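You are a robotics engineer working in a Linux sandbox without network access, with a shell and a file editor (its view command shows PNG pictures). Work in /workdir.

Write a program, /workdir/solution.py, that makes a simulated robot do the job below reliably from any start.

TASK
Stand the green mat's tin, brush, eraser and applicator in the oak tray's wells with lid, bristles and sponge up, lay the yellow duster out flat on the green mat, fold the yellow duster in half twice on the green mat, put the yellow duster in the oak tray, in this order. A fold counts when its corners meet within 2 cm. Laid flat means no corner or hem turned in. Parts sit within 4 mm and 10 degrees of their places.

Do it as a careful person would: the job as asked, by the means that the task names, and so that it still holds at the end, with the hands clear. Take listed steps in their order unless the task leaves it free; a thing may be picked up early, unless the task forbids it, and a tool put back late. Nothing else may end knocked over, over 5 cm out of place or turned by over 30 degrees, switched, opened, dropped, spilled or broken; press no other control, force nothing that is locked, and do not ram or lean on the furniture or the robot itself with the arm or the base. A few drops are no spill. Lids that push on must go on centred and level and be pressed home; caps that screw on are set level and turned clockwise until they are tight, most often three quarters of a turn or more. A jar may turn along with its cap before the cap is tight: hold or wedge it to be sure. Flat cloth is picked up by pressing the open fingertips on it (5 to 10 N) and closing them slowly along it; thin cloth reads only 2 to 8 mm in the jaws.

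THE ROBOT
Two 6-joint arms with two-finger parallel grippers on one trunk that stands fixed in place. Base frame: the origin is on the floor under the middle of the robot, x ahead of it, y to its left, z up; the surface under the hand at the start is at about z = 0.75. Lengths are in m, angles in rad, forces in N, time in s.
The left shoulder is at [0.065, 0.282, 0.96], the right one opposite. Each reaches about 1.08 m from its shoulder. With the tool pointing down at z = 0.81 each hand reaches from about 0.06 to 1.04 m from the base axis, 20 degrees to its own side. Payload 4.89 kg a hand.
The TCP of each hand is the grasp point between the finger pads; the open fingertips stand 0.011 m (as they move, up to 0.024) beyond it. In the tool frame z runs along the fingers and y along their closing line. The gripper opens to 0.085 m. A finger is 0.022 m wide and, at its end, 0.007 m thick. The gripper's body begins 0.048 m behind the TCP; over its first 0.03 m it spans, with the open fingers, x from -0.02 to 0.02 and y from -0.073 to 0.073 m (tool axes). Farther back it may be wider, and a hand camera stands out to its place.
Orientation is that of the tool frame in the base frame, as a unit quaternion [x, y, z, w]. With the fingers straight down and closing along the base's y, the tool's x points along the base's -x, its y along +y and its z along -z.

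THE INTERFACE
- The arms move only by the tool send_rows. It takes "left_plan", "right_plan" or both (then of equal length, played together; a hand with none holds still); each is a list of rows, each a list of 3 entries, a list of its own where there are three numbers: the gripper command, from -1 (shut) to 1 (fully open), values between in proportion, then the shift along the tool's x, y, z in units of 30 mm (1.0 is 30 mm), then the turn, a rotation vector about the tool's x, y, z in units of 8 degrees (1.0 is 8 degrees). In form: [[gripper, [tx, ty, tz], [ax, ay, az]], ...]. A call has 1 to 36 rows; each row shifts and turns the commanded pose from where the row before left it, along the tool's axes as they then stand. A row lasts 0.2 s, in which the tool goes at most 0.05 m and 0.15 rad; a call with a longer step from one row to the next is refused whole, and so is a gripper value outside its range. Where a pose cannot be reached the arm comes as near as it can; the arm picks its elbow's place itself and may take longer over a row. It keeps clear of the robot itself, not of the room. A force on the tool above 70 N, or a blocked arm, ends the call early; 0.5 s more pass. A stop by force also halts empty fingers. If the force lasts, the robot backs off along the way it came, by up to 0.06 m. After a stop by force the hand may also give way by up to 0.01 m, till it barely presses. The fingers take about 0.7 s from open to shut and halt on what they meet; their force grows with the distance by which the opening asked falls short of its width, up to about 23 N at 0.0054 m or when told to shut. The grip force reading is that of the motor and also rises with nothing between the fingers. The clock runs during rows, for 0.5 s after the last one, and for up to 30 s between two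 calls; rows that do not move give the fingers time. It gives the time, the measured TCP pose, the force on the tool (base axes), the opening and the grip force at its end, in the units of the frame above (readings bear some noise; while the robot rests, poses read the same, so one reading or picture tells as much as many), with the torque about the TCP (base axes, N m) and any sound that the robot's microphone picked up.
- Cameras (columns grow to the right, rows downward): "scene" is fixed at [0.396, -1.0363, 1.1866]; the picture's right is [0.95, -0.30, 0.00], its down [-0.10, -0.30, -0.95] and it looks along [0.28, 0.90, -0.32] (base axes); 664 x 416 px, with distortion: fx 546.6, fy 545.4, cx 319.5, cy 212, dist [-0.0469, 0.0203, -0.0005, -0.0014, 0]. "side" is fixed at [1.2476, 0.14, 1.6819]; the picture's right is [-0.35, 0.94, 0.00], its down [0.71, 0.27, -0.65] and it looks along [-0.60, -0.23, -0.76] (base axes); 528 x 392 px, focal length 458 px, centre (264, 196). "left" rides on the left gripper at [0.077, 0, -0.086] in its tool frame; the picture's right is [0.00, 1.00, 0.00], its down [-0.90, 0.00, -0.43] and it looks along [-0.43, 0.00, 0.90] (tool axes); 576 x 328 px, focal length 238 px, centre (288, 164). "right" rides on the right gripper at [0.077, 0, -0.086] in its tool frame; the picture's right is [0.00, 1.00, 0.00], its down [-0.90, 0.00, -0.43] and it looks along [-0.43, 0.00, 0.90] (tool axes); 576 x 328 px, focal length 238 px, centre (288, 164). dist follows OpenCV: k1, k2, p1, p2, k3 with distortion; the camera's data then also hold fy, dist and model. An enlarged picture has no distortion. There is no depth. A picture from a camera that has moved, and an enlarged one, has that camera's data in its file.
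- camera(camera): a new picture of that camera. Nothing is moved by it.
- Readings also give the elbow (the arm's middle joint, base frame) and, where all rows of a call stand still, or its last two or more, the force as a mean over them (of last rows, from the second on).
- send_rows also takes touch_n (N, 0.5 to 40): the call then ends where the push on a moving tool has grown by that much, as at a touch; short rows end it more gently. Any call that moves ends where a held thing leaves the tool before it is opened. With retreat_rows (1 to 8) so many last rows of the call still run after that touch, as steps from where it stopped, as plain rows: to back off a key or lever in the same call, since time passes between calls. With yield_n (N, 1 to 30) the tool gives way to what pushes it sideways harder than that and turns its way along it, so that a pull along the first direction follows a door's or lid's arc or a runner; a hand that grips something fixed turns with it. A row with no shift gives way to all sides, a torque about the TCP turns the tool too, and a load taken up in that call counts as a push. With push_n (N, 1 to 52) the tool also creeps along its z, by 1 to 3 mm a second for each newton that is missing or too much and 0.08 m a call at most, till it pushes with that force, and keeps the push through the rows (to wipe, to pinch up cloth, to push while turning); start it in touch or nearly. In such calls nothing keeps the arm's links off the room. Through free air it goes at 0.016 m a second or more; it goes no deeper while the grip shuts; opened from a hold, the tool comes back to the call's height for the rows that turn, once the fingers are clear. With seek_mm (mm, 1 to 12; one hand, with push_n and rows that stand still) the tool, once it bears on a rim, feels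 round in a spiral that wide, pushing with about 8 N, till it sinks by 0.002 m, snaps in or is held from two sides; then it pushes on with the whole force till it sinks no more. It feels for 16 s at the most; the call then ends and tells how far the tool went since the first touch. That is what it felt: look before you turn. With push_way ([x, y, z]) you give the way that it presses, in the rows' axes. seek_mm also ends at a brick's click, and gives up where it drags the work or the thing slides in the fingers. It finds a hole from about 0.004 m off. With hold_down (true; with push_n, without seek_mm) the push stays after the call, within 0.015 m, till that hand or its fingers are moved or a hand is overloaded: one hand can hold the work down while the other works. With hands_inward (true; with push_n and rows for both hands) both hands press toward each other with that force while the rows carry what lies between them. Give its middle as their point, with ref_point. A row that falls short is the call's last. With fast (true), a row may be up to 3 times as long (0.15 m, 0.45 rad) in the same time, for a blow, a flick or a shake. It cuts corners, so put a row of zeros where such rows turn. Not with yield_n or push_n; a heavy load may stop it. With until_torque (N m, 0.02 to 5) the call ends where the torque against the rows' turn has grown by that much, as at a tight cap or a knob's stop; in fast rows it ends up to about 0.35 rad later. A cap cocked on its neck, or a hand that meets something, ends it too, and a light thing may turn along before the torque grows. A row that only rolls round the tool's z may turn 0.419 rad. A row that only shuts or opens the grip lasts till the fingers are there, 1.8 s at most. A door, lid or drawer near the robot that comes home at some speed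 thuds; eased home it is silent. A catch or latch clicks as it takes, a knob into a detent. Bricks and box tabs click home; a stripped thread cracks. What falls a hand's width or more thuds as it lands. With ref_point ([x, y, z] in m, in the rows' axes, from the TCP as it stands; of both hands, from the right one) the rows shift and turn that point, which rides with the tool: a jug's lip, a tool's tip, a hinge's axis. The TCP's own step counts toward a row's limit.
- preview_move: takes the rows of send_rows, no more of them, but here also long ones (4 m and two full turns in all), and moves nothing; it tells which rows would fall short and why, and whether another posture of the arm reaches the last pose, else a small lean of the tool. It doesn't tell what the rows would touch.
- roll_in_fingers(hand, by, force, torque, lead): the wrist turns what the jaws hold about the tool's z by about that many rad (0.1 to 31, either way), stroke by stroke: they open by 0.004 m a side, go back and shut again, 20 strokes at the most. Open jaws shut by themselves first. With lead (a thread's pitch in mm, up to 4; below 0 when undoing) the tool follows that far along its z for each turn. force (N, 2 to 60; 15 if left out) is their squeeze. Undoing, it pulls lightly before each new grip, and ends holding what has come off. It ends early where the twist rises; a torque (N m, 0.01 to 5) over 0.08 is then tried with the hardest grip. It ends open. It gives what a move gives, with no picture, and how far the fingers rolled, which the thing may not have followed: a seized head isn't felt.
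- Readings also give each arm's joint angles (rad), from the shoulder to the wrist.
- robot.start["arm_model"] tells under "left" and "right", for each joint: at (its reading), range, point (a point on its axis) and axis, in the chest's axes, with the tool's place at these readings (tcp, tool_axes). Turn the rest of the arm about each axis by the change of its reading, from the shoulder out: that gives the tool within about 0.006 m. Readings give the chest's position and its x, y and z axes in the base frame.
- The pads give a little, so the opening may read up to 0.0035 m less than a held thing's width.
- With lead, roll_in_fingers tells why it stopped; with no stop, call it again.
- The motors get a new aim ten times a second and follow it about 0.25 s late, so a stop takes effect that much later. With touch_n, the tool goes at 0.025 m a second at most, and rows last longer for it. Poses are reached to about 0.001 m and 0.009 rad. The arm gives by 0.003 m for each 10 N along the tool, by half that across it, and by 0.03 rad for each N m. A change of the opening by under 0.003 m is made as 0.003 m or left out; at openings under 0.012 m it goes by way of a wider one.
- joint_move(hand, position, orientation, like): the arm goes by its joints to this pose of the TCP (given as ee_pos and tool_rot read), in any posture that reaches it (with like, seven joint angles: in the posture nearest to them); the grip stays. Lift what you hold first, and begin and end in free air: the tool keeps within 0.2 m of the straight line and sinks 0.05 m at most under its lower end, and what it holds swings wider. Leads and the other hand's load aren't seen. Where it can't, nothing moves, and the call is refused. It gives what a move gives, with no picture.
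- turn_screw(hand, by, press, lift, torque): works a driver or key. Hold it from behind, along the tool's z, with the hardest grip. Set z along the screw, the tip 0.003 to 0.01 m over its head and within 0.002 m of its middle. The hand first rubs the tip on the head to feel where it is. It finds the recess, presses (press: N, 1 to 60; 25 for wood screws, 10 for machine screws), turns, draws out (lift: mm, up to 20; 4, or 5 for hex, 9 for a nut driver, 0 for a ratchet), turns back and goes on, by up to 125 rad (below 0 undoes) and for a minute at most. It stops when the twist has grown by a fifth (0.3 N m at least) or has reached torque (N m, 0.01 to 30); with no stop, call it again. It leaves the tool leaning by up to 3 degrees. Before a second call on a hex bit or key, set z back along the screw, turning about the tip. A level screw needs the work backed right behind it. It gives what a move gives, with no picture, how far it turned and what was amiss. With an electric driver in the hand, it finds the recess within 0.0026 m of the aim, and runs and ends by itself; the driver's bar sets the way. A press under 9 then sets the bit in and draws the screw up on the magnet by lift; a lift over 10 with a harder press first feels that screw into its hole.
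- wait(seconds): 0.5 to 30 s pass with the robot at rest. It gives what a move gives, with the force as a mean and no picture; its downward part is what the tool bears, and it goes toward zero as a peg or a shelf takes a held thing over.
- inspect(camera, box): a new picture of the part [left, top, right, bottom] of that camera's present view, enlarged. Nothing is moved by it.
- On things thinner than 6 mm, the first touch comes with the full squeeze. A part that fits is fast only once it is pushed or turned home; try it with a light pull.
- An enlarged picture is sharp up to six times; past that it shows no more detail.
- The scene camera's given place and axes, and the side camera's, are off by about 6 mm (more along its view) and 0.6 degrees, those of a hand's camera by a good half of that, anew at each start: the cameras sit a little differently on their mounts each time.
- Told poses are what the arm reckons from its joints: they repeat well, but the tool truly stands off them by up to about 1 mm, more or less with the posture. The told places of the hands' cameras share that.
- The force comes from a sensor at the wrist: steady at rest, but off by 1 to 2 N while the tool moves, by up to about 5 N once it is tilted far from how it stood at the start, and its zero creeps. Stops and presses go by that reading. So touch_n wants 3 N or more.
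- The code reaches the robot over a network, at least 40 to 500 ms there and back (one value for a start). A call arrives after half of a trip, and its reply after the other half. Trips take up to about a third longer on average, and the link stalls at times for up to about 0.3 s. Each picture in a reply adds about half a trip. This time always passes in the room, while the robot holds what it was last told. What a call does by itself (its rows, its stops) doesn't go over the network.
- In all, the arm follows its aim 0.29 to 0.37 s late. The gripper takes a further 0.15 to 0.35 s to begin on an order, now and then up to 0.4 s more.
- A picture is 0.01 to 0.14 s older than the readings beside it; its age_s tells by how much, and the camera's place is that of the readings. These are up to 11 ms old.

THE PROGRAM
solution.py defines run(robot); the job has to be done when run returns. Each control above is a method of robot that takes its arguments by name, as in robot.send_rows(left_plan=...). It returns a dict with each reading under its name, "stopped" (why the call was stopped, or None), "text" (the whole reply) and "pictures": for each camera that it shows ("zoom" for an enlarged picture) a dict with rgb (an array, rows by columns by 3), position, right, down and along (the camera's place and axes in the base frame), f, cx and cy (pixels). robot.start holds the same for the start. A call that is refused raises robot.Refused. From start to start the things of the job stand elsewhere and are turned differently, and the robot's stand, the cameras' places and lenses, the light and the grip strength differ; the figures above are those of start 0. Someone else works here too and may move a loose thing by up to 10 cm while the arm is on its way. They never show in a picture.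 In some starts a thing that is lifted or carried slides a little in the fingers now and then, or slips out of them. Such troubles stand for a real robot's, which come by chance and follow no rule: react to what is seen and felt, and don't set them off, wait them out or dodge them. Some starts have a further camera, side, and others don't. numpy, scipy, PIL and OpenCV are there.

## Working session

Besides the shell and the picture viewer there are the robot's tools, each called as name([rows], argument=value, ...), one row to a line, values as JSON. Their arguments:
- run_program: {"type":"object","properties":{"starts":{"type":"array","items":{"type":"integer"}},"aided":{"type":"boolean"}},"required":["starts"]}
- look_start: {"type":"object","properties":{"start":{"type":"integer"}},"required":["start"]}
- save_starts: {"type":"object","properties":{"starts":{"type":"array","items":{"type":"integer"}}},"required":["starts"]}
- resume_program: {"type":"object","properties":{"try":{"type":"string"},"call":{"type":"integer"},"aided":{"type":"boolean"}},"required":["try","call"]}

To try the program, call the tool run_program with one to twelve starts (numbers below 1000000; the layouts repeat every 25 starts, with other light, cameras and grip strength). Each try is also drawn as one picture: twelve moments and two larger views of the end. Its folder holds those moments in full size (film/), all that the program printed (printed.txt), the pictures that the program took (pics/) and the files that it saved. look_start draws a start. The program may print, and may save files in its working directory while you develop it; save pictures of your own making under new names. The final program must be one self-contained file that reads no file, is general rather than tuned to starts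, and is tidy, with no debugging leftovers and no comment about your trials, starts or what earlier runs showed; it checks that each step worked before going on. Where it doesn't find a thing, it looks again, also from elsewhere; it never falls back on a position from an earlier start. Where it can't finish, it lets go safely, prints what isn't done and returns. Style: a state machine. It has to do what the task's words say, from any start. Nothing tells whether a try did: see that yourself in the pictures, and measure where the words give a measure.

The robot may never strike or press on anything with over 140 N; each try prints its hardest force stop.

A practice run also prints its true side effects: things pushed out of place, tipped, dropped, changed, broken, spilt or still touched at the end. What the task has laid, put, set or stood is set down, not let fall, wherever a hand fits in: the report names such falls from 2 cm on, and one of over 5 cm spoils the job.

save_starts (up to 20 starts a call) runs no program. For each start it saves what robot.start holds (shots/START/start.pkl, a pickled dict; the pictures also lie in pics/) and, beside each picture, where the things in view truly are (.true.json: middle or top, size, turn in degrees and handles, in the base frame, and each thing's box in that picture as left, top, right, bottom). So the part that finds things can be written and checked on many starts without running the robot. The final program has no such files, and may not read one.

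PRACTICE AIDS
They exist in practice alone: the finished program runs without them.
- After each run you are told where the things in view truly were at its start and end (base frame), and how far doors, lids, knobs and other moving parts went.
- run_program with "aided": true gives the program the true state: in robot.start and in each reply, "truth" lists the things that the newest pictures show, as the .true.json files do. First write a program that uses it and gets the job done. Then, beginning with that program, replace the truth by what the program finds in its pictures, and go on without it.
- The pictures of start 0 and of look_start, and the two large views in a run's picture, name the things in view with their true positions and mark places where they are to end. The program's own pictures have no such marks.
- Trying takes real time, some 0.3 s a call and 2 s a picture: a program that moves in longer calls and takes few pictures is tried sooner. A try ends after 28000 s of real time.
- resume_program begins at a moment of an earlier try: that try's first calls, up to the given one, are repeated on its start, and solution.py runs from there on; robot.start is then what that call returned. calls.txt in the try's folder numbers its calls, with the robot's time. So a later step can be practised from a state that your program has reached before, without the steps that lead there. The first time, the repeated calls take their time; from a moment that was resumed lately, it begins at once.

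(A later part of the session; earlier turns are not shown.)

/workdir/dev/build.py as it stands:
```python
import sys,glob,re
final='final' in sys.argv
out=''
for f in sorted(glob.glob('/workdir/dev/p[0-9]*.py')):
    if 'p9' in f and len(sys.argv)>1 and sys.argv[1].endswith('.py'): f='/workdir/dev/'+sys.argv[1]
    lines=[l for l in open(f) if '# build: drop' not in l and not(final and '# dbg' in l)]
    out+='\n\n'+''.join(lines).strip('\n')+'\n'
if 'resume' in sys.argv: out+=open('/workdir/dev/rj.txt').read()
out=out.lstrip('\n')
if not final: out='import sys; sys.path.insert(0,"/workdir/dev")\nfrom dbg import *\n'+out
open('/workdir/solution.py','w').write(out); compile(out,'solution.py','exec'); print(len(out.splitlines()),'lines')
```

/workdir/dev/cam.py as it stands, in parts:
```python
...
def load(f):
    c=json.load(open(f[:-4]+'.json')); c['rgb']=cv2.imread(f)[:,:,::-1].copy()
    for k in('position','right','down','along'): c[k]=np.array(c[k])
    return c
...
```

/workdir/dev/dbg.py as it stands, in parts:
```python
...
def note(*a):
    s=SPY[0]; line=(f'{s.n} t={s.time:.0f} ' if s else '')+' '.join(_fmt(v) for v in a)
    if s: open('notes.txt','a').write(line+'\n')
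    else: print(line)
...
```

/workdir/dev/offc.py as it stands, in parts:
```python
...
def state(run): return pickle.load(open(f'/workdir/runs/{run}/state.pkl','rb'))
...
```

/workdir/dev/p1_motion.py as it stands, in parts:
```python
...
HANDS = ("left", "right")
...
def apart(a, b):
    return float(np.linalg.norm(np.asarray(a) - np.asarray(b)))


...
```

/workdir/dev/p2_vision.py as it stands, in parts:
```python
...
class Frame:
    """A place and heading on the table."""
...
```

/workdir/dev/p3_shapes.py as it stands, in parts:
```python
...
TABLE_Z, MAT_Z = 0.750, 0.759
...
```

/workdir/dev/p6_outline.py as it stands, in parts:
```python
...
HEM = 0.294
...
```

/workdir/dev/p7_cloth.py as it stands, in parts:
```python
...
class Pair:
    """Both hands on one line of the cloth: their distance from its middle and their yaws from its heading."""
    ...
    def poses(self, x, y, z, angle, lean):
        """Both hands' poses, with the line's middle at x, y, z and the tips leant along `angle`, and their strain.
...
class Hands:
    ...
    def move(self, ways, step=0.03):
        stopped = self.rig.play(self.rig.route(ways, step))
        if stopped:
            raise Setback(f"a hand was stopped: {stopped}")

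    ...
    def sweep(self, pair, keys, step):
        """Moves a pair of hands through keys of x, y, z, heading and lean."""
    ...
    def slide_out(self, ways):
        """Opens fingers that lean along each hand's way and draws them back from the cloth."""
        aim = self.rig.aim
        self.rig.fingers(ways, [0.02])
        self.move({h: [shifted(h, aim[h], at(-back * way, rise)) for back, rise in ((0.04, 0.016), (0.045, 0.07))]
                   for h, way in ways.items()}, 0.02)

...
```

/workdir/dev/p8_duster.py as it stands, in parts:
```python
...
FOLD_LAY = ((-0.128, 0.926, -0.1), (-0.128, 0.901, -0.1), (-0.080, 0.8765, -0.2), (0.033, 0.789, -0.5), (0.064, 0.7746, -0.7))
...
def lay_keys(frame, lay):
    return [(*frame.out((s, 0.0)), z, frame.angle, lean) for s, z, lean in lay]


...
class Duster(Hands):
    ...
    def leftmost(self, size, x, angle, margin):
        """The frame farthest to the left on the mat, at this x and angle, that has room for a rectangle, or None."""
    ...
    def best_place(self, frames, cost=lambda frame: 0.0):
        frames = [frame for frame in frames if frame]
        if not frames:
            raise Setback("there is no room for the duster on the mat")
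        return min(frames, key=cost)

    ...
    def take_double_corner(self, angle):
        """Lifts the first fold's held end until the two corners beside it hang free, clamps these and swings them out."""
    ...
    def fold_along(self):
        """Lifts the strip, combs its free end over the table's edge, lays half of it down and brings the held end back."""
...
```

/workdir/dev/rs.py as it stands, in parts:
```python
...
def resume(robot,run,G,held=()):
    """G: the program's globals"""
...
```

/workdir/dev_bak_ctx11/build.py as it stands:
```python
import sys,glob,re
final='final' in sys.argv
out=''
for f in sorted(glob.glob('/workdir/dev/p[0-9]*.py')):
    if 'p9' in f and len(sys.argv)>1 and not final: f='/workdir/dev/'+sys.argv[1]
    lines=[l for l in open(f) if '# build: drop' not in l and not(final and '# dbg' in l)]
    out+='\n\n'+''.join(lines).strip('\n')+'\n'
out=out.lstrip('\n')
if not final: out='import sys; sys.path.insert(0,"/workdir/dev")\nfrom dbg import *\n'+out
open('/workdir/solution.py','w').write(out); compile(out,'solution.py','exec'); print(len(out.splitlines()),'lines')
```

```bash
cd /workdir/dev && cat p9_job.py dbg.py rj.txt
```

```text
from p8_duster import *  # build: drop


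# ---------------------------------------------------------------- the job

STEPS = ("the kit in its wells", "the duster laid flat", "the duster folded twice", "the duster in the tray")
SHIFTS = np.array([(0.0, 0.0), (0.06, -0.1), (0.06, 0.1)])      # of the places to look from, try by try
MEET = 0.016                # the most that the corners may be seen apart


class Job:
    """The job as a state machine: each state does one step, checks it, and gives the state that comes next."""

    def __init__(self, robot):
        self.rig = Rig(robot)
        self.eyes = Eyes(self.rig)
        self.kit = self.duster = None
        self.troubles = (Setback, robot.Refused, ValueError, IndexError)    # the last two from pictures that show too little
        self.visits = {}
        self.shape = None           # the duster's frame, size and corners, when it lies flat
        self.stack = None           # the duster, when it lies folded
        self.touches = 0            # that it has had since it was laid down
        self.heading = 0.0          # of the duster's edges, as last laid
        self.lays = 0               # since it last hung by a corner
        self.tries = dict.fromkeys(ITEMS, 0)
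        self.done = [False] * len(STEPS)
        # For each state: how often it may be tried, and the state that follows a setback in it.
        self.rules = {
            self.survey: (6, self.survey),
            self.stow: (30, self.stow),
            self.check_kit: (8, self.check_kit),
            self.prepare: (4, self.prepare),
            self.spread: (16, self.spread),
            self.lay_out: (48, self.lay_out),
            self.smooth: (24, self.lay_out),
            self.fold: (8, self.spread),
            self.check_fold: (60, self.spread),
            self.put_away: (8, self.check_fold),
            self.check_tray: (16, self.spread),
        }

    def run(self):
        state = self.survey
        state = getattr(self, "first", state)  # dbg
        while state:
            limit, fallback = self.rules[state]
            self.visits[state] = self.visits.get(state, 0) + 1
            if self.visits[state] > limit:
                break
            note("STATE", state.__name__)  # dbg
            if self.rig.robot.time > CAP: break  # dbg
            try:
                state = state()
            except self.troubles as why:
                print(f"{state.__name__}: {why}")
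                note("SETBACK", why); self.duster and truth(self.rig, "setback")  # dbg
                self.free_hands()
                state = fallback
        with contextlib.suppress(*self.troubles):
            self.eyes.rest()
        for step, done in zip(STEPS, self.done):
            if not done:
                print("Not done:", step)

    def free_hands(self):
        with contextlib.suppress(*self.troubles):
            if self.kit and self.kit.grip:
                self.kit.put_down()
            elif self.duster:
                self.duster.let_go()

    def survey(self):
        """Finds the mat and the tray, each time from other places."""
        shift = SHIFTS[(self.visits[self.survey] - 1) % 3]
        mat = spot_mat(self.eyes.overview({hand: shift + (0.57, 0.22 * SIDE[hand] - 0.05) for hand in HANDS}))
        tray = mat and spot_tray(self.eyes.overview({"left": mat.out(shift + (-0.15, 0.2))}))
        if not tray:
            raise Setback("the mat and the tray were not both found")
        note("mat", mat.centre, mat.angle, "tray", tray.centre, tray.angle)  # dbg
        self.kit = Kit(self.rig, self.eyes, mat, tray)
        return self.stow

    def stow(self):
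        """Stands the next item in its well."""
        name = next(name for name in ITEMS if name not in self.kit.stowed)
        self.tries[name] += 1
        if self.tries[name] > 9:
            return None
        self.kit.survey(SHIFTS[max(0, self.tries[name] - 2) % 3])
        self.kit.stow(name)
        self.kit.stowed.add(name)
        return self.stow if len(self.kit.stowed) < len(ITEMS) else self.check_kit

    def check_kit(self):
        """Checks that all items still stand in their wells."""
        kit, hand = self.kit, nearer_hand(self.kit.wells_middle()[:2])
        kit.refit_tray(hand)
        kit.stowed = {name for name in ITEMS if kit.seated(hand, name) or kit.seated(hand, name, 0.9)}
        self.done[0] = len(kit.stowed) == len(ITEMS)
        if not self.done[0]:
            return self.stow
        if not self.duster:
            return self.prepare
        return None if all(self.done) else self.spread

    def prepare(self):
        """Gets both cameras and the chart of the mat ready for the duster."""
        for hand in HANDS:
            self.kit.calibrate(hand)
        duster = Duster(self.rig, self.eyes, self.kit)
        duster.chart_mat()
        self.duster = duster
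        import pickle; pickle.dump((self.eyes.error, self.eyes.balance, {h: self.rig.robot.start["pictures"][h] for h in HANDS}, (self.kit.mat.centre, self.kit.mat.angle), (self.kit.tray.centre, self.kit.tray.angle), self.duster.floor.rgb, self.duster.room), open("state.pkl", "wb"))  # dbg
        return self.spread

    def spread(self):
        """Opens the duster out in the air and lays it down as a triangle."""
        self.done[1:], self.lays, self.heading = [False] * 3, 0, self.kit.mat.angle
        self.duster.lay_diagonal(self.duster.pick_up(by_tip=self.visits[self.spread] % 3 > 0))
        return self.lay_out

    def lay_out(self):
        """Lays the duster out by a hem, unless it lies flat on the mat already."""
        duster = self.duster
        duster.see(0.2, self.heading)
        self.shape = duster.square(HEM, self.kit.mat.angle + 0.3, 0.016)
        if self.shape and duster.on_mat(self.shape[2]) and self.lays:
            return self.smooth
        return self.lay_again()

    def lay_again(self):
        hem = self.duster.best_hem()
        if hem is None or self.lays >= np.interp(self.duster.outline.area / HEM ** 2, (0.6, 0.8, 0.95), (2, 4, 8)):
            return self.spread
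        self.lays, self.touches = self.lays + 1, 0
        self.heading = self.duster.lay_by_hem(hem)
        return self.lay_out

    def smooth(self):
        """Presses down the corners that were held, and checks that no corner or hem is turned in."""
        duster, (frame, _, corners) = self.duster, self.shape
        for corner in sorted(corners, key=lambda corner: corner @ along(self.heading))[:2]:
            duster.smooth(corner, unit(frame.centre - corner))
        self.touches += 1
        duster.see(0.18, frame.angle)
        self.shape = duster.square(HEM, frame.angle, 0.012)
        if not self.shape or not duster.on_mat(self.shape[2]):
            return self.lay_again()
        corners = self.shape[2]
        if min(map(apart, corners, np.roll(corners, 1, 0))) < HEM - 0.011:
            return self.smooth if self.touches < 2 else self.lay_again()
        self.done[1] = True
        return self.fold

    def fold(self):
        duster, self.touches = self.duster, 0
        duster.take_double_corner(duster.fold_across(self.shape[2]))
        self.heading = duster.fold_along()
        return self.check_fold

    def check_fold(self):
        """Lays the top corner down and draws it into place; checks that all corners meet, and lie on the mat."""
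        duster, self.done[2] = self.duster, False
        self.stack = stack = duster.see_stack(self.heading)
        if abs(stack.frame.angle - self.heading) > 0.4:
            raise Setback("the folded duster has been turned")
        self.touches += 1
        if self.touches == 1:
            duster.smooth(stack.corner + stack.short @ stack.frame.axes, unit(stack.frame.axes.sum(0)), 0.003)
            return self.check_fold
        if stack.short[0] > 0.010 and self.touches < 6:
            duster.draw_taut(stack)
            return self.check_fold
        if stack.spread > MEET or not duster.on_mat(duster.outline.line):
            duster.loose = stack.corner
            raise Setback("the folds' corners do not meet on the mat")
        self.done[2] = True
        return self.put_away

    def put_away(self):
        self.kit.refit_tray("left")
        self.duster.put_away(self.stack)
        self.touches = 0
        return self.check_tray

    def check_tray(self):
        """Checks that the duster lies in the compartment, still folded."""
        duster = self.duster
        self.stack = duster.see_stack(self.kit.tray.angle + math.pi / 2)
        if self.stack.spread <= MEET and not duster.clear_of_walls() and self.touches < 2:
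            self.touches += 1
            duster.slide_to_middle(self.stack)
            return self.check_tray
        if self.stack.spread > MEET or apart(self.stack.frame.centre, self.kit.tray.out(COMPARTMENT)) > 0.03:
            duster.loose = self.stack.corner
            raise Setback("the duster did not arrive folded in the tray")
        if LOOP(self): duster.loose = self.stack.corner; return self.spread  # dbg
        self.done[3] = True
        return self.check_kit


def run(robot):
    robot = Spy(robot)  # dbg
    Job(robot).run()
import json, time, numpy as np, cv2, os
class Spy:
    """logs calls"""
    def __init__(s,robot):
        s._r=robot; s.start=robot.start; s.Refused=robot.Refused; s.n=0; s.f=open('log.txt','w'); s.truth={}; s.t0=time.time(); s._note(robot.start); s.time=robot.start.get('time',0)
    def _note(s,r):
        for t in r.get('truth',[]) or []:
            if 'centre' in t: s.truth[t['name']]=t
        s.time=r.get('time',getattr(s,'time',0))
    def __getattr__(s,name):
        fn=getattr(s._r,name)
        def call(**kw):
            s.n+=1; t=time.time()
            r=fn(**kw); s._note(r)
            short={k:(len(v) if k.endswith('_plan') else v) for k,v in kw.items()}
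            keys=[k for k in r if k not in('text','truth','pictures') and not any(x in k for x in('elbow','chest','allow','torque','tool_rot','angles'))]
            s.f.write(f'{s.n} {name} {short} real={time.time()-t:.1f} '+' '.join(f'{k}={r[k]}' for k in keys)+'\n'); s.f.flush()
            return r
        return call
    def thing(s,name):
        return next(t for n,t in s.truth.items() if name in n)
def cl(rig,tag,cam='side'):
    r=rig.robot.camera(camera=cam); t=rig.robot.thing('duster')
    print('%s [call %d t=%.0f]'%(tag,rig.robot.n,rig.robot.time), t['own_corners'],t['lies_open'],t['top_z'],'gaps',rig.gap('left'),rig.gap('right'))
    return np.array(t['own_corners'])
SPY=[None]
_init=Spy.__init__
def _reg(s,robot): _init(s,robot); SPY[0]=s
Spy.__init__=_reg
def _fmt(v):
    if isinstance(v,(float,np.floating)): return '%.4g'%v if abs(v)<100 else '%.1f'%v
    if isinstance(v,(np.ndarray,list,tuple)): return '['+' '.join(_fmt(x) for x in v)+']'
    return str(v)
def note(*a):
    s=SPY[0]; line=(f'{s.n} t={s.time:.0f} ' if s else '')+' '.join(_fmt(v) for v in a)
    if s: open('notes.txt','a').write(line+'\n')
    else: print(line)
def truth(rig,tag):
    sp=rig.robot
    if not any('duster' in n for n in sp.truth): return
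    r=sp.camera(camera='scene'); t=sp.thing('duster'); C=np.array(t['own_corners'])
    d=lambda i,j:np.linalg.norm(C[i]-C[j])*1000
    note('   TRUTH',tag,np.round(C*1000).astype(int).tolist(),'open',t['lies_open'],'top',t['top_z'],'d01 12 23 30 02 13',[int(round(d(*k))) for k in((0,1),(1,2),(2,3),(3,0),(0,2),(1,3))])
    return C
CAP=1250
def LOOP(job):
    note('WHOLE JOB DONE'); return job.rig.robot.time<CAP-380
_n=[0]
def TILT(d):
    _n[0]+=1
    return (0.05,0.015)[(int(d.eyes.error['left'][0]*1e6)+_n[0])%2]


from rs import resume,pop
import dbg
def run(robot):
    global CAP
    name,first,span,code=pop()
    d=resume(robot,name,globals())
    job=Job.__new__(Job); Job.__init__(job,d.rig.robot); job.rig,job.eyes,job.kit,job.duster=d.rig,d.eyes,d.kit,d
    d.kit.calibrated=set(HANDS); d.kit.stowed=set(ITEMS)
    CAP=dbg.CAP=d.rig.robot.time+span; job.done[:2]=True,True; job.first=getattr(job,first); exec(code,globals(),dict(job=job,d=d))
    job.run()
```

```bash
cd /workdir/dev && cat p4_eyes.py p5_kit.py
```

```text
from p3_shapes import *  # build: drop


# ---------------------------------------------------------------- looking

SIGHT = 0.20                # between the fingers and the clearest line of sight of a hand's camera
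TRAVEL_Z = 0.90
REST = {h: (np.array([0.42, 0.42 * SIDE[h], 1.08]), tool()) for h in HANDS}


def viewpoint(hand, target, distance, yaws):
    """A pose that looks at the target from above, as nearly straight down as the arm's reach allows."""
    way = outward(hand, target)
    for slant in np.arange(0.0, 1.0, 0.03):
        tilt = turn(at(-across(way), 0) * slant)
        for yaw in yaws:
            rot = tilt @ tool(yaw, -SIGHT * along(yaw))
            p = target + tilt @ UP * distance - rot @ CAMERA_AT
            if reachable(hand, p, rot):
                return p, rot
    raise Setback("a place is too far off to look at")


class Eyes:
    """Takes the hands' cameras where they are needed and keeps what is known of them."""

    def __init__(self, rig):
        self.rig = rig
        self.error = {h: np.zeros(6) for h in HANDS}
        self.balance = {h: white_balance(np.float32(rig.robot.start["pictures"][h]["rgb"])) for h in HANDS}

    def travel(self, goals, gap=None):
        """Moves hands to their goals by way of a safe height; a hand without a goal goes to rest."""
        rig = self.rig
        ends = {hand: goals.get(hand, REST[hand]) for hand in HANDS}
        for _ in range(2):
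            starts, ways = {}, {}
            for hand, (q, end) in ends.items():
                p, rot = rig.aim[hand]
                if hand in goals or apart(p, q) > 0.01:
                    starts[hand] = [shifted(hand, (p, rot), max(0.0, TRAVEL_Z - p[2]) * UP)]
                    if ends[hand] is REST[hand] and apart(p, rig.aim[OTHER[hand]][0]) < 0.35:
                        starts[hand].append(shifted(hand, starts[hand][0], (0.0, 0.12 * SIDE[hand], 0.0)))
                    ways[hand] = [(at(q, max(q[2], TRAVEL_Z)), end), (q, end), (q, end)]
            rig.play(rig.route(starts))
            stopped = rig.reply["stopped"] or rig.play(rig.route(ways), None if gap is None else dict.fromkeys(goals, [gap]))
            if not stopped and all(apart(rig.pose(hand)[0], q) < 0.015 for hand, (q, _) in ends.items()):
                return
        raise Setback(f"an arm did not get where it was to go: {stopped}")

    def rest(self):
        self.travel(REST, OPEN)

    def look(self, hand, target=None, half=None):
        """A picture from where the hand is, enlarged to `half` round the target if that is given."""
        if target is None:
            data = self.rig.robot.camera(camera=hand)["pictures"][hand]
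        else:
            lens = self.rig.robot.start["pictures"][hand]
            p, rot = self.rig.pose(hand)
            local = (rot.T @ (target - p) - CAMERA_AT) @ CAMERA_AXES
            size = np.array(lens["rgb"].shape[1::-1], float)
            span = size * min(1.0, 2 * lens["f"] * half / local[2] / size[1])
            corner = np.clip([lens["cx"], lens["cy"]] + lens["f"] * local[:2] / local[2] - span / 2, 0, size - span)
            box = [int(v) for v in (*corner, *(corner + span))]
            data = self.rig.robot.inspect(camera=hand, box=box)["pictures"]["zoom"]
        return Picture(data, self.error[hand], self.balance[hand], self.rig.gap(hand))

    def peer(self, hand, target, distance, half, yaws=None, swing=0.0):
        """Goes over the target and takes an enlarged picture of it."""
        ahead = heading(outward(hand, target))
        yaws = yaws or [ahead + SIDE[hand] * (extra + swing) for extra in (0.0, 0.8, 1.6, 2.2)]
        self.travel({hand: viewpoint(hand, target, distance, yaws)}, OPEN)
        return self.look(hand, target, half)

    def overview(self, spots):
        """Wide pictures of the table from over each hand's spot."""
        self.travel({hand: (at(xy, 1.16), reaching(hand, at(xy, 1.16), 0.0)) for hand, xy in spots.items()}, OPEN)
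        return [self.look(hand) for hand in spots]

    def calibrate(self, hand, tray):
        """Fits how the hand's camera sits on its mount from views all round the wells; gives the tray."""
        wells = at(tray.out((-0.09, 0.0)), BLOCK_Z)
        ahead = heading(outward(hand, wells))
        pictures = []
        for swing, distance, aside in ((-2.2, 0.22, 0), (0, 0.26, -0.13), (0, 0.26, 0.13), (1, 0.36, 0), (2.2, 0.22, 0)):
            spot = wells + at(across(along(ahead)), 0) * aside
            self.travel({hand: viewpoint(hand, spot, distance, [ahead + swing])}, OPEN)
            pictures.append(self.look(hand, wells, 0.1))
        tray, error, share = fit_tray(pictures, tray, 0.012, np.zeros(6))
        note("calibrate", hand, tray.centre * 1000, tray.angle, error * 1000, share)  # dbg
        if share < 0.3:
            raise Setback("the tray's wells are not where they seemed")
        self.error[hand] = error
        return tray
from p4_eyes import *  # build: drop


# ---------------------------------------------------------------- stowing the kit

class Grip:
    """A hand's hold on an item: the tool's yaw from the item's heading, and the TCP's height over its foot."""

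    def __init__(self, hand, item, twist, width):
        self.hand, self.item, self.twist, self.width = hand, item, twist, width
        self.rise = item.tips + fingertip(width)

    def pose(self, frame, foot):
        return at(frame.centre, foot + self.rise), tool(frame.angle + self.twist)

    def opening(self):
        return min(OPEN, self.width + 0.011)


class Kit:
    """Finds the tin, brush, eraser and applicator and stands them in their wells."""

    def __init__(self, rig, eyes, mat, tray):
        self.rig, self.eyes, self.mat, self.tray = rig, eyes, mat, tray
        self.calibrated = set()
        self.stowed = set()
        self.places = {}            # likely frames of each item that is not in its well, the best first
        self.ground = None          # a chart of the mat's near side
        self.grip = None            # on the item that is in hand

    def well(self, name):
        well = ITEMS[name].well
        return Frame(self.tray.out(well.centre), self.tray.angle + well.angle)

    def level(self, xy):
        """The height of the table, the mat or the tray at this place."""
        local = self.tray.into(xy)
        if TRAY.beyond(local) < 0:
            return BLOCK_Z if local[0] < BLOCK_END else FLOOR_Z
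        return MAT_Z if MAT.beyond(self.mat.into(xy)) < 0.003 else TABLE_Z

    def wells_middle(self):
        return at(self.tray.out((-0.09, 0.0)), BLOCK_Z)

    def survey(self, shift):
        """Looks over the mat's near side and notes where the tray and the loose items seem to be."""
        middle = self.mat.out((-0.13, 0.18)) + shift
        pictures = self.eyes.overview({"left": middle + (-0.02, 0.02)})
        tray = spot_tray(pictures)
        if tray and apart(tray.out((-0.09, 0.0)), self.wells_middle()[:2]) > 0.008:
            self.tray = tray
        self.ground = Chart(pictures, middle, np.array([0.3, 0.42]), MAT_Z + 0.01, 0.004)
        for name in ITEMS.keys() - self.stowed:
            shape = ITEMS[name].shape
            chart = Chart(pictures, middle, np.array([0.3, 0.42]), shape.z, 0.002)
            ranked = [(score - 5 * max(0.0, MAT.beyond(self.mat.into(frame.centre)) - 0.01)
                       - 0.2 * (TRAY.beyond(self.tray.into(frame.centre)) < 0), frame)
                      for score, frame in shape.matches(chart, 0.008, 12)]
            self.places[name] = [frame for score, frame in sorted(ranked, key=lambda m: -m[0])[:3] if score > 0.3]

    def measure(self, hand, name, near, foot=MAT_Z):
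        """Looks straight down on an item; gives its exact frame and the picture, or None for the frame."""
        shape = ITEMS[name].shape
        z = shape.z + foot - MAT_Z
        for _ in range(3):
            picture = self.eyes.peer(hand, at(near, z), 0.22, shape.size[0] / 2 + 0.035)
            found = shape.matches(Chart([picture], near, 0.1, z, 0.001), 0.005, 4)
            if not found or found[0][0] < 0.55:
                break
            edge = shape.edge + [0, 0, foot - MAT_Z, 0, 0]
            frame, rise, share = fit_edges([picture], [found[0][1]], edge, shape.contrast, [0.0], 0.02)
            note("measure", name, hand, found[0][0], frame.centre * 1000, math.degrees(frame.angle), rise * 1000, share)  # dbg
            if apart(frame.centre, near) > 0.012:
                near = frame.centre
            elif share > 0.55 and abs(rise[0]) < 0.02:
                return frame, picture
            else:
                break
        return None, picture

    def hand_for(self, name, place):
        def strain(hand):
            return max(posture(hand, at(xy, 0.82), tool())[0] for xy in (place, self.well(name).centre))
        return "left" if strain("left") < max(MAX_SPAN - 0.02, strain("right")) else "right"

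    def calibrate(self, hand):
        if hand not in self.calibrated:
            self.tray = self.eyes.calibrate(hand, self.tray)
            self.calibrated.add(hand)

    def refit_tray(self, hand):
        self.calibrate(hand)
        picture = self.eyes.peer(hand, self.wells_middle(), 0.22, 0.1)
        tray, _, share = fit_tray([picture], self.tray, 0.012)
        note("tray", hand, tray.centre * 1000, tray.angle, share)  # dbg
        if share < 0.2:
            raise Setback("the tray is not where it was")
        self.tray = tray

    def choose_grip(self, hand, name, frame, picture):
        """The grip that leaves the fingers most room, and the frames of the item before and after."""
        item, well = ITEMS[name], self.well(name)
        chart = Chart([picture], frame.centre, 0.08, MAT_Z + 0.02, 0.001)
        clutter = chart.seen & ~chart.bare & (item.shape.beyond(frame.into(chart.xy)) > 0.004)
        room = ndimage.distance_transform_edt(~clutter) * chart.cell
        grip = Grip(hand, item, 0.0, item.shape.size[-1])
        pads = np.array([(x, side * (grip.opening() / 2 + y))
                         for x in (-0.011, 0, 0.011) for y in (0.002, 0.01) for side in (-1, 1)])

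        def roll(angle):
            return abs(wrap(angle - heading(outward(hand, frame.centre))))

        def merit(angle):
            return min(0.006, chart.value(room, Frame(frame.centre, angle).out(pads)).min()) - 0.0005 * roll(angle)

        steps = 18 if item.shape.round else 2
        start = max(frame.angle + np.arange(steps) * 2 * math.pi / steps, key=merit)
        square = self.tray.angle if item.shape.round else well.angle
        end = min((square, square + math.pi), key=lambda angle: abs(wrap(angle - start)) + roll(angle))
        return grip, Frame(frame.centre, start), Frame(well.centre, end)

    def holding(self, grip):
        return abs(self.rig.gap(grip.hand) + 0.001 - grip.width) < 0.0045

    def still_there(self, hand, item, frame, foot):
        """Whether the item is seen at its place from close over it."""
        top = at(frame.centre, foot + item.height)
        picture = self.eyes.look(hand, top, item.shape.size[0] / 2 + 0.02)
        seeming = picture.ground(picture.pixels(at(frame.centre, foot)), top[2])[:2] - frame.centre
        found = item.shape.matches(Chart([picture], top, 0.08, top[2], 0.001), 0.005, 12, seeming)
        note("before taking", [(s, (f.centre - frame.centre) * 1000) for s, f in found[:1]])  # dbg
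        slack = 0.005 + 0.1 * item.shape.size[0]
        return any(score > 0.45 and apart(match.centre, frame.centre) < slack for score, match in found)

    def take(self, grip, frame, foot):
        rig, hand = self.rig, grip.hand
        top = foot + grip.item.height - grip.item.tips
        self.eyes.travel({hand: grip.pose(frame, top + 0.03)}, grip.opening())
        if not self.still_there(hand, grip.item, frame, foot):
            raise Setback("it has been moved")
        rig.settle(hand, grip.pose(frame, top + 0.01))
        if self.lower(grip, foot, 0.004, 6) > foot + 0.003:
            raise Setback("the fingers met something on the way down")
        rig.fingers([hand], [0.0, 0.0])
        self.grip = grip
        note("took", rig.gap(hand), rig.force(hand))  # dbg
        if not self.holding(grip):
            self.let_go(grip)
            raise Setback("the fingers did not close on it")

    def carry(self, name, grip, start, goal):
        """Carries the item no higher than the things along its way demand."""
        way = np.linspace(start.centre, goal.centre, 30)
        others = [(other, self.well(other)) for other in self.stowed]
        others += [(other, frames[0]) for other, frames in self.places.items()
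                   if frames and other != name and other not in self.stowed]
        margin = max(grip.item.shape.size[0] / 2, grip.width / 2 + 0.01) + 0.012
        z = max([BLOCK_Z + 0.006] + [FLOOR_Z + ITEMS[other].height for other, frame in others
                            if ITEMS[other].shape.beyond(frame.into(way)).min() < margin]) + 0.013
        stopped = self.rig.go(grip.hand, *[grip.pose(start, z)] * 3, grip.pose(goal, z), step=0.02)
        note("carried", z, stopped, self.rig.gap(grip.hand))  # dbg
        if not self.holding(grip):
            raise Setback("it slipped out of the fingers")
        if stopped:
            self.rig.go(grip.hand, (self.rig.aim[grip.hand][0] + 0.02 * UP, self.rig.aim[grip.hand][1]),
                        grip.pose(goal, z + 0.02), step=0.02)

    def lower(self, grip, foot, step=0.0015, touch_n=4):
        """Lowers the hand until it bears on something; gives the height of the item's foot."""
        p, rot = self.rig.aim[grip.hand]
        drop = self.rig.pose(grip.hand)[0][2] - grip.rise - foot
        self.rig.go(grip.hand, (p - drop * UP, rot), step=step, touch_n=touch_n)
        return self.rig.pose(grip.hand)[0][2] - grip.rise

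    def let_go(self, grip):
        rig, hand, self.grip = self.rig, grip.hand, None
        rig.fingers([hand], [max(rig.gap(hand), grip.width) + 0.008] * 2)
        rig.go(hand, shifted(hand, rig.aim[hand], 0.06 * UP), step=0.015)

    def put_down(self):
        """Stands whatever item is in hand on what lies below it."""
        if self.grip and self.rig.gap(self.grip.hand) > 0.004:
            self.lower(self.grip, TABLE_Z)
            self.let_go(self.grip)
        self.grip = None

    def set_aside(self, name, grip, start):
        """Stands the item on the nearest free part of the mat."""
        room = ndimage.distance_transform_edt(self.ground.green) * self.ground.cell
        need = max(grip.item.shape.size[0] / 2 + 0.012, grip.width / 2 + 0.02)
        cost = np.linalg.norm(self.ground.xy - start.centre, axis=-1) + 30 * np.maximum(0, need - room)
        spot = Frame(self.ground.place(np.unravel_index(cost.argmin(), cost.shape)), start.angle)
        self.carry(name, grip, start, spot)
        self.lower(grip, MAT_Z - 0.025)
        self.let_go(grip)

    def insert(self, grip, goal):
        """Lowers the item into its well, feeling for it if all or one end lands on the rim; tells whether it is in."""
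        rig, hand = self.rig, grip.hand
        rig.settle(hand, grip.pose(goal, BLOCK_Z + 0.012))
        first = foot = self.lower(grip, FLOOR_Z - 0.003)
        note("lowered", foot, rig.force(hand), (rig.pose(hand)[0][:2] - goal.centre) * 1000)  # dbg
        if foot > FLOOR_Z + 0.002:
            feel = {"seek_mm": 3} if foot > BLOCK_Z - 0.004 else {"yield_n": 1.5}
            rig.play({hand: [rig.aim[hand]] * 8}, push_n=7, **feel)
            foot = rig.pose(hand)[0][2] - grip.rise
            note("sought", feel, foot, rig.reply["stopped"], (rig.pose(hand)[0][:2] - goal.centre) * 1000)  # dbg
        if FLOOR_Z + 0.003 < foot < BLOCK_Z - 0.003 and not grip.item.shape.round:
            p, rot = rig.aim[hand]
            rig.play({hand: [(p + at(goal.axes[0] * mm / 1000, 0), rot) for mm in (1, 2, 3, 3, 1, -1, -2, -3, -3, -1, 0, 0)]}, push_n=5)
            foot = rig.pose(hand)[0][2] - grip.rise
            note("rocked", foot, rig.reply["stopped"], (rig.pose(hand)[0][:2] - goal.centre) * 1000)  # dbg
        return foot < BLOCK_Z - 0.006 or foot < first - 0.007

    def seated(self, hand, name, swing=0.0):
        """Whether the item is seen to stand in its well, the right way up, by a camera that is turned by `swing`."""
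        shape, spot = ITEMS[name].shape, self.well(name).centre
        z = shape.z + FLOOR_Z - MAT_Z
        picture = self.eyes.peer(hand, at(spot, z), 0.22, 0.09, swing=swing)
        tray, _, share = fit_tray([picture], self.tray, 0.012)
        self.tray = tray if share > 0.15 else self.tray
        well = self.well(name)
        frame, rise, share = fit_edges([picture], [well], shape.edge + [0, 0, FLOOR_Z - MAT_Z, 0, 0],
                                       shape.contrast, [0.0], 0.02)
        chart = Chart([picture], well.centre, 0.06, z, 0.001)
        filled = getattr(chart, shape.colour)[shape.beyond(well.into(chart.xy)) < -0.002].mean()
        note("seated", name, (frame.centre - well.centre) * 1000, np.array(rise) * 1000, share, filled)  # dbg
        return filled > 0.6 and share > 0.5 and apart(frame.centre, well.centre) < 0.003 and abs(rise[0]) < 0.008

    def find(self, name):
        """Looks closely at the item's likely places; gives the hand, its frame, the height of its foot and the picture."""
        item, well, refitted = ITEMS[name], self.well(name), set()
        for place in self.places[name] + [well]:
            hand = self.hand_for(name, place.centre)
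            if hand not in refitted:
                self.refit_tray(hand)
                refitted.add(hand)
            foot = self.level(place.centre)
            foot = FLOOR_Z + 0.005 if apart(place.centre, well.centre) < 0.012 else foot + item.stand * (foot == MAT_Z)
            frame, picture = self.measure(hand, name, place.centre, foot)
            if frame:
                return hand, frame, foot, picture
        raise Setback(f"the {name} was not found")

    def stow(self, name):
        """One try at taking an item from where it stands to its well."""
        hand, frame, foot, picture = self.find(name)
        askew = apart(frame.centre, self.well(name).centre) < 0.012
        if askew and self.seated(hand, name):
            return
        grip, start, goal = self.choose_grip(hand, name, frame, picture)
        self.take(grip, start, foot)
        if not ITEMS[name].stand and (askew or MAT.beyond(self.mat.into(start.centre)) > -0.006):
            self.set_aside(name, grip, start)
            raise Setback(f"the {name} had to be stood level on the mat first")
        self.carry(name, grip, start, goal)
        if not self.insert(grip, goal):
            grip.rise += min(0.015, self.rig.pose(hand)[0][2] - grip.rise - FLOOR_Z)
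            self.set_aside(name, grip, goal)
            raise Setback(f"the {name} did not go into its well")
        self.let_go(grip)
        if not self.seated(hand, name):
            raise Setback(f"the {name} does not stand in its well")
```

```bash
cd /workdir/dev && cat p6_outline.py rs.py; cat seq.py
```

```text
from p5_kit import *  # build: drop


# ---------------------------------------------------------------- seeing the duster

HEM = 0.294


class Corner:
    """A convex corner of an outline, with the ways along its two edges."""

    def __init__(self, point, back, forth):
        self.point, self.back, self.forth = point, unit(back), unit(forth)
        self.angle = math.acos(np.clip(self.back @ self.forth, -1, 1))
        self.inward = unit(self.back + self.forth)


class Hem:
    """Two corners that a hem seems to join, as the hands would share them, and how much speaks against it."""

    def __init__(self, first, second, bow):
        way = unit(second.point - first.point)
        self.inward, self.length = across(way), apart(first.point, second.point)
        self.corners = dict(zip(HANDS, sorted((first, second), key=lambda corner: corner.point @ (0.5, -1.0))))
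        self.angle = heading(-across(self.corners["left"].point - self.corners["right"].point))
        self.flaw = abs(self.length - HEM) + bow + 0.03 * max(abs(corner.angle - math.pi / 2) for corner in (first, second))

    def spot(self, hand, aside, inside):
        return self.corners[hand].point - SIDE[hand] * aside * across(along(self.angle)) + inside * self.inward


class Outline:
    """The duster's outline from above, anticlockwise in steps of a millimetre."""

    def __init__(self, blob):
        self.blob, self.centre, self.area = blob, blob.centre, blob.area
        ring = blob.outline if cv2.contourArea(np.float32(blob.outline), True) > 0 else blob.outline[::-1]
        ring = ndimage.gaussian_filter1d(ring, 1.0, axis=0, mode="wrap")
        run = np.cumsum(np.linalg.norm(ring - np.roll(ring, 1, 0), axis=1))
        self.line = np.column_stack([np.interp(np.arange(0, run[-1], 0.001), run, v, period=run[-1]) for v in ring.T])
        self.in_view = blob.chart.value(ndimage.binary_erosion(blob.chart.seen, iterations=5), self.line) > 0.5

    def corners(self, arm, widest):
        """The corners narrower than `widest` between chords of the length `arm`, by their places in the line."""
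        steps = round(arm * 1000)
        back, forth = (np.roll(self.line, k, 0) - self.line for k in (steps, -steps))
        angle = (np.arctan2(*back.T[::-1]) - np.arctan2(*forth.T[::-1])) % (2 * math.pi)
        peaks = (angle == ndimage.minimum_filter1d(angle, 2 * steps, mode="wrap")) & (angle < widest) & self.in_view
        return {int(k): Corner(self.line[k], back[k], forth[k]) for k in np.flatnonzero(peaks)}

    def double_corner(self, near, angle):
        """The two outermost points, one for each layer, of the corner `near` a place that points along `angle`."""
        points = np.vstack([self.line[np.linalg.norm(self.line - near, axis=1) < 0.055], near - 0.1 * along(angle)])
        return np.array([points[(points @ along(angle + swing)).argmax()] for swing in (-0.55, 0.55)])

    def hems(self):
        corners, found = self.corners(0.03, 2.3), []
        for i, first in corners.items():
            for j, second in corners.items():
                if -0.075 < apart(first.point, second.point) - HEM < 0.03:
                    between = np.roll(self.line, -i, 0)[:(j - i) % len(self.line)]
                    bow = np.abs((between - first.point) @ across(unit(second.point - first.point))).max()
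                    if bow < 0.04:
                        found.append(Hem(first, second, bow))
        return found

    def box(self, angle):
        """The frame and size of the rectangle, turned by about `angle`, that the edges follow, and its corners.

        The corners are the outline's own, near right first and then anticlockwise.
        """
        frame = Frame(self.blob.frame.centre, angle + wrap(self.blob.frame.angle - angle, math.pi / 2))
        for _ in range(2):
            local = frame.into(self.line)
            scaled = local / np.abs(local).max(0)
            sides, slopes = [], []
            for axis, sign in ((0, -1), (0, 1), (1, -1), (1, 1)):
                side = local[(sign * scaled[:, axis] > 0.5) & (np.abs(scaled[:, 1 - axis]) < 0.8)]
                slope, level = np.polyfit(side[:, 1 - axis], side[:, axis], 1) if len(side) > 5 else (0.0, 0.0)
                sides.append(level)
                slopes.append(slope if axis else -slope)
            sides = np.reshape(sides, (2, 2))
            frame = Frame(frame.out(sides.mean(1)), frame.angle + np.mean(slopes))
        local = frame.into(self.line)
        corners = np.array([local[(local @ way).argmax()] for way in ((-1, -1), (1, -1), (1, 1), (-1, 1))])
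        return frame, sides[:, 1] - sides[:, 0] + self.blob.chart.cell, corners


def spot_duster(pictures, tray, centre, half, z, cell=0.001):
    """The largest yellow patch round `centre`, with its pale sheen, if it is large enough for the duster."""
    chart = Chart(pictures, centre, half, z, cell)
    near = cv2.dilate(cv2.morphologyEx(np.uint8(chart.yellow), cv2.MORPH_OPEN, chart.disc(0.002)), chart.disc(0.012)) > 0
    sheen = near & chart.seen & (chart.warm > 0.03) & (chart.cool < -0.25) & (TRAY.beyond(tray.into(chart.xy)) > 0.02)
    blobs = chart.blobs(chart.yellow | sheen, close=0.002)
    return blobs[0] if blobs and blobs[0].area > 0.007 else None


def lowest_tip(picture, near):
    """The sight line to the lowest point of the cloth that hangs about the point `near`, or None."""
    warm, cool, light = tints(picture.rgb)
    yellow = is_yellow(warm, cool)
    backlit = (cool < -0.15) & (warm > -0.05) & (warm < -0.3 * cool) & (light > 170)
    count, labels = cv2.connectedComponents(np.uint8((yellow | backlit) & (picture.free > 0)))
    rays = picture.rays(np.moveaxis(np.indices(labels.shape)[::-1], 0, -1) + 0.5)
    facing = at(unit((near - picture.position)[:2]), 0)
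    points = picture.position + rays * ((near - picture.position) @ facing / (rays @ facing))[..., None]
    within = (np.linalg.norm(points[..., :2] - near[:2], axis=-1) < 0.18) & (points[..., 2] > picture.position[2] - 0.05)
    sizes = np.bincount(labels[within & yellow], minlength=count)[1:]
    if count < 2 or sizes.max() < 60:
        return None
    cloth = within & np.isin(labels, 1 + np.flatnonzero(sizes > 0.2 * sizes.max()))
    bottom = cloth & (points[..., 2] < points[cloth][:, 2].min() + 0.002)
    return picture.position, points[bottom][points[bottom][:, 2].argmin()]


def meeting(lines):
    """The point nearest to sight lines, each given by its camera and a point on it; near views count more."""
    weights = [(np.eye(3) - np.outer(unit(q - p), unit(q - p))) / apart(p, q) ** 2 for p, q in lines]
    return np.linalg.solve(sum(weights), sum(w @ p for w, (p, _) in zip(weights, lines)))


def top_edge(picture, corner, inward, aside):
    """How far `inward` of a stack's corner the edge of its top layer runs; zero if it hides those below.

    Such an edge shows as a sharp step from the shade on the layer below up to the light on the layer itself.
    """
    depths, runs = np.arange(0.0, 0.06, 0.0003), np.arange(-0.017, 0.017, 0.001)[:, None]
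    slopes, steps = np.linspace(-0.4, 0.4, 33), []
    for slope in slopes:
        rgb, seen = picture.sample(corner + (depths + slope * runs)[..., None] * at(inward, 0) + (0.029 + runs)[..., None] * at(aside, 0))
        cloth = ndimage.minimum_filter1d(seen & is_yellow(*tints(rgb)[:2]), 17, axis=1)
        sharp, soft = (ndimage.gaussian_filter1d(np.log(rgb[..., 1] + 8), width, axis=1, order=1) for width in (1.7, 5.0))
        steps.append(np.percentile((sharp - soft) * cloth, 35, axis=0))
    best = np.max(steps, 0)
    edges = np.flatnonzero((best == ndimage.maximum_filter1d(best, 9)) & (best > 0.0042))
    note("steps", [(round(depths[k] * 1000), round(float(best[k]) * 1e4)) for k in np.flatnonzero((best == ndimage.maximum_filter1d(best, 9)) & (best > 0.003))])  # dbg
    if not edges.size:
        return 0.0
    return max(0.0, depths[edges[-1]] - 0.025 * slopes[np.argmax(steps, 0)[edges[-1]]])


class Stack:
    """The duster folded twice, its loose corners at the near right of its frame, and a close picture of these."""

    def __init__(self, outline, frame, size, picture):
        self.frame, self.size = frame, size
        local = frame.into(outline.line) + size / 2
        near = local[(local < 0.045).all(1)]
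        self.corner = frame.out(near.min(0) - size / 2)
        top = at(self.corner, outline.blob.chart.z + 0.002)
        # How far the top layer's corner stays short of the others, and how far all four are apart at most.
        self.short = np.array([top_edge(picture, top, *axes) for axes in (frame.axes, frame.axes[::-1])])
        notch, overhang = np.linalg.norm(near - near.min(0), axis=1).min(), 2 * (size.max() - HEM / 2 - 0.003)
        self.spread = max(float(np.linalg.norm(self.short)), 1.5 * notch, overhang)
        note("loose", self.short * 1000, notch * 1000, size * 1000, self.spread * 1000)  # dbg
import pickle
def resume(robot,run,G,held=()):
    """G: the program's globals"""
    from dbg import Spy
    st=pickle.load(open(f'/workdir/runs/{run}/state.pkl','rb'))
    pickle.dump(st,open('state.pkl','wb'))
    robot=Spy(robot); robot.start=dict(robot.start); robot.start['pictures']=st[2]
    rig=G['Rig'](robot)
    for h in held: rig.asked[h]=0
    eyes=G['Eyes'](rig); eyes.error,eyes.balance=st[0],st[1]
    kit=G['Kit'](rig,eyes,G['Frame'](*st[3]),G['Frame'](*st[4]))
    d=G['Duster'](rig,eyes,kit)
    d.floor=G['Chart']([],kit.mat.out((0.0,-0.1)),0.32,0.759,0.004); d.room=st[6]
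    d.place=kit.mat.out((-0.1,-0.1))
    return d
def pop():
    """next job from dev/queue (one python literal per line)"""
    L=open('/workdir/dev/queue').read().splitlines()
    open('/workdir/dev/queue','w').write('\n'.join(L[1:]))
    return eval(L[0])
"""one compact line per start: states, lays, openness, setbacks"""
import re,json,sys,glob,numpy as np
for pat in sys.argv[1:]:
  for f in sorted(glob.glob(f'/workdir/runs/{pat}*/notes.txt')):
    out=[]; est=0
    for l in open(f):
        w=l.split()
        if w[2]=='STATE':
            if w[3] in('spread','smooth','fold','put_away','tug','finish','check_kit'): out.append(f'{w[3].upper()[:2]}@{w[0]}')
        elif w[2]=='lay': out.append(f"{'C' if w[3]=='True' else 'r'}@{w[0]}")
        elif w[2]=='loose': est=round(float(w[-1]))
        elif w[2]=='WHOLE': out.append('**DONE**')
        elif w[2]=='length': out.append(f'L{float(w[3])*1000:.0f}')
        elif w[2]=='SETBACK': out.append('!!'+' '.join(w[3:])[-32:]+f'@{w[0]}')
        elif w[2]=='pinched' and w[3]!='0': out.append('re'+w[3])
        elif w[2]=='TRUTH' and w[3] in('box','loose'):
            C=np.array(json.loads(l[l.index('[['):l.index(']]')+2].replace(' ',',')))
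            s=max(np.linalg.norm(a-b) for a in C for b in C)
            if s<70 and w[3]=='box': continue
            out.append(f'<{s:.0f}|{est}>' if s<70 else f"{float(w[w.index('open')+1])*100:.0f}%")
    print(f.split('/')[-2][4:],w[1],' '.join(out))
```

```bash
cd /workdir/dev && for s in 103 104 123 101 120 100 106; do echo == $s; grep -E " strip | flag | clamp |SETBACK|^[0-9]+ t=[0-9]+ mat " /workdir/runs/084_start$s/notes.txt | grep -v TRUTH | cut -c1-170 | head -12; done; ls /workdir/runs/084_start103; cat e20.py | head -30
```

```text
== 103
7 t=8 mat [0.851 -0.142] 0 tray [0.9153 0.07433] 0
240 t=476 SETBACK a hand was stopped: the arm fell short of its aim
370 t=774 strip [-0.04 -0.07] -0.2
385 t=819 flag [0.6943 -0.2047 0.915] [0.6716 -0.195 0.809]
389 t=823 clamp [0.688 -0.2099 0.7956] 0.0019
392 t=827 SETBACK a hand was stopped: the arm fell short of its aim
492 t=1044 SETBACK no two opposite corners of the duster could be taken
== 104
7 t=9 mat [0.8436 -0.2851] -0.004184 tray [0.9097 -0.07033] 0
235 t=510 SETBACK a hand was stopped: the arm fell short of its aim
360 t=851 strip [-0.04 -0.07] -0.2042
375 t=901 flag [0.691 -0.3478 0.9187] [0.669 -0.3382 0.809]
379 t=907 clamp [0.6839 -0.3527 0.7951] 0.0027
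382 t=911 SETBACK a hand was stopped: the arm fell short of its aim
== 123
7 t=7 mat [0.75 -0.291] 0 tray [0.812 -0.076] 0
92 t=166 SETBACK the eraser had to be stood level on the mat first
228 t=424 SETBACK a hand was stopped: the arm fell short of its aim
251 t=478 SETBACK a hand was stopped: the arm fell short of its aim
280 t=538 SETBACK a hand was stopped: the arm fell short of its aim
325 t=632 strip [-0.02 -0.065] -0.2
340 t=673 flag [0.6146 -0.3483 0.9148] [0.5919 -0.3395 0.809]
344 t=678 clamp [0.6077 -0.3532 0.7942] 0.0021
347 t=681 SETBACK a hand was stopped: the arm fell short of its aim
402 t=826 SETBACK a hand was stopped: the arm fell short of its aim
457 t=939 strip [-0.02 -0.065] -0.2
472 t=983 flag [0.6126 -0.3498 0.914] [0.5916 -0.3397 0.809]
== 101
7 t=8 mat [0.85 -0.104] 0 tray [0.912 0.1177] 0
43 t=78 SETBACK the tin had to be stood level on the mat first
457 t=948 strip [-0.04 -0.055] -0.2
472 t=990 flag [0.6968 -0.1516 0.9143] [0.6729 -0.142 0.809]
476 t=995 clamp [0.6882 -0.1561 0.7942] 0.0019
== 120
7 t=8 mat [0.799 -0.239] 0 tray [0.8577 -0.024] 0
42 t=78 SETBACK the tin had to be stood level on the mat first
83 t=154 SETBACK it slipped out of the fingers
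393 t=828 strip [-0.04 -0.07] -0.2
408 t=875 flag [0.6456 -0.3016 0.9161] [0.6223 -0.2924 0.809]
412 t=880 clamp [0.6381 -0.3066 0.7947] 0.002
490 t=1041 SETBACK the duster does not lie as a folded square
== 100
7 t=8 mat [0.702 -0.19] 0 tray [0.7611 0.02517] 0.00736
235 t=426 strip [0.028 -0.07] -0.2
250 t=465 flag [0.61 -0.251 0.9149] [0.5876 -0.2418 0.809]
254 t=469 clamp [0.6032 -0.2558 0.7943] 0.0019
501 t=995 strip [0.028 -0.07] -0.2
516 t=1033 flag [0.6148 -0.2505 0.9153] [0.5919 -0.2419 0.809]
520 t=1038 clamp [0.6079 -0.2558 0.7942] 0.0019
== 106
7 t=8 mat [0.75 -0.24] 0 tray [0.8153 -0.024] 0
241 t=466 strip [-0.02 -0.07] -0.2
256 t=511 flag [0.6115 -0.3014 0.9138] [0.59 -0.2923 0.809]
260 t=516 clamp [0.6066 -0.3062 0.7953] 0.002
calls.txt
film
film.png
log.txt
notes.txt
pics
printed.txt
solution.py
state.pkl
from rs import resume,pop
def lay(d,tag,f,order):
    d.rig.robot.camera(camera='scene'); C=np.array(d.rig.robot.thing('duster')['own_corners'])[order]
    L=f.into(C[:,:2])*1000; L-=L[3]
    note(tag,'gap',d.rig.gap('right'),'short top..l2 (rel bottom)',np.round(L[:3,0]),'aside',np.round(L[:3,1]),'z',np.round(C[:,2]*1000-759),'bottom',np.round(C[3,:2]*1000))
def run(robot):
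    global BITE,SPARE
    jobs=pop()
    d=resume(robot,'038_start20',globals()); d.place=np.array([.70,-.367]); order=[3,0,1,2]; angle=0.0
    for BITE,SPARE,tilt,aside,taut in jobs:
        note('TRY',BITE,SPARE,tilt,aside,taut)
        st=d.see_stack(angle)
        for _ in range(taut):
            if st.short[0]>0.005: d.draw_taut(st); st=d.see_stack(angle)
        f=st.frame; angle=f.angle; lay(d,'before',f,order)
        d.pinch_fold('right',f.out((st.size[0]/2,-aside)),-f.axes[0],f.angle-math.pi/2,tilt); lay(d,'pinched',f,order)
        d.shift(['right'],at(0.045*f.axes[0],0.004),step=0.012); lay(d,'dragged',f,order)
        d.shift(['right'],-0.006*UP); d.rig.fingers(['right'],[0.02]); d.shift(['right'],*[at(0.005*f.axes[0],r) for r in (0.03,0.08)]); lay(d,'released',f,order)
        d.place=d.place+0.03*f.axes[0]
    d.see_stack(angle)
```

```bash
cd /workdir/dev && cat > e21.py <<'EOF'
from rs import resume,pop
import glob,pickle
def run(robot):
    global MAT_Z, FOLD_LAY
    m=next(t for t in robot.start['truth'] if 'mat' in t['name'] and 'centre' in t)['centre'][:2]
    name=min(glob.glob('/workdir/runs/084_start*/state.pkl'),key=lambda f:apart(pickle.load(open(f,'rb'))[3][0],m)).split('/')[-2]
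    d=resume(robot,name,globals()); rig=d.rig
    note(name,m)
    x=max(-0.04,0.73-d.kit.mat.centre[0])
    strip=d.best_place(d.leftmost((HEM,HEM/2),x,a,0.04) for a in (-0.2,0.0,-0.4))
    MAT_Z+=0.07; FOLD_LAY=tuple((s,z+.07,l) for s,z,l in FOLD_LAY)
    d.holds=lambda h:True
    d.resting_end=lambda end:(end,HEM/2)
    d.eyes.look=lambda *a:None
    try:
        pair=Pair(HEM/2-0.012,dict.fromkeys(HANDS,-math.pi/2)); keys=lay_keys(Frame(strip.centre,strip.angle+math.pi/2),FOLD_LAY)
        d.move({h:[p] for h,p in Pair(HEM/2-0.012,dict.fromkeys(HANDS,-math.pi/2)).poses(*keys[0][:2],1.05,strip.angle+.3,0)[0].items()})
        d.sweep(pair,[(*keys[0][:2],1.05,strip.angle+.3,0.0),*keys],0.025)
        d.slide_out({"right":-strip.axes[1]})
        d.take_double_corner(strip.angle); note('swung')
        d.fold_along(); note('ALL OK')
    except Setback as why:
        note('SETBACK',why,{k:v for k,v in rig.reply.items() if 'reach' in k})
EOF
sed -i 's/^def truth(rig,tag):/def truth(rig,tag):\n    if NOTRUTH[0]: return/; s/^CAP=1250/NOTRUTH=[0]\nCAP=1250/' dbg.py; sed -i 's/^    global MAT_Z, FOLD_LAY/    global MAT_Z, FOLD_LAY\n    NOTRUTH[0]=1/' e21.py; python3 build.py e21.py
```

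```text
1742 lines
```

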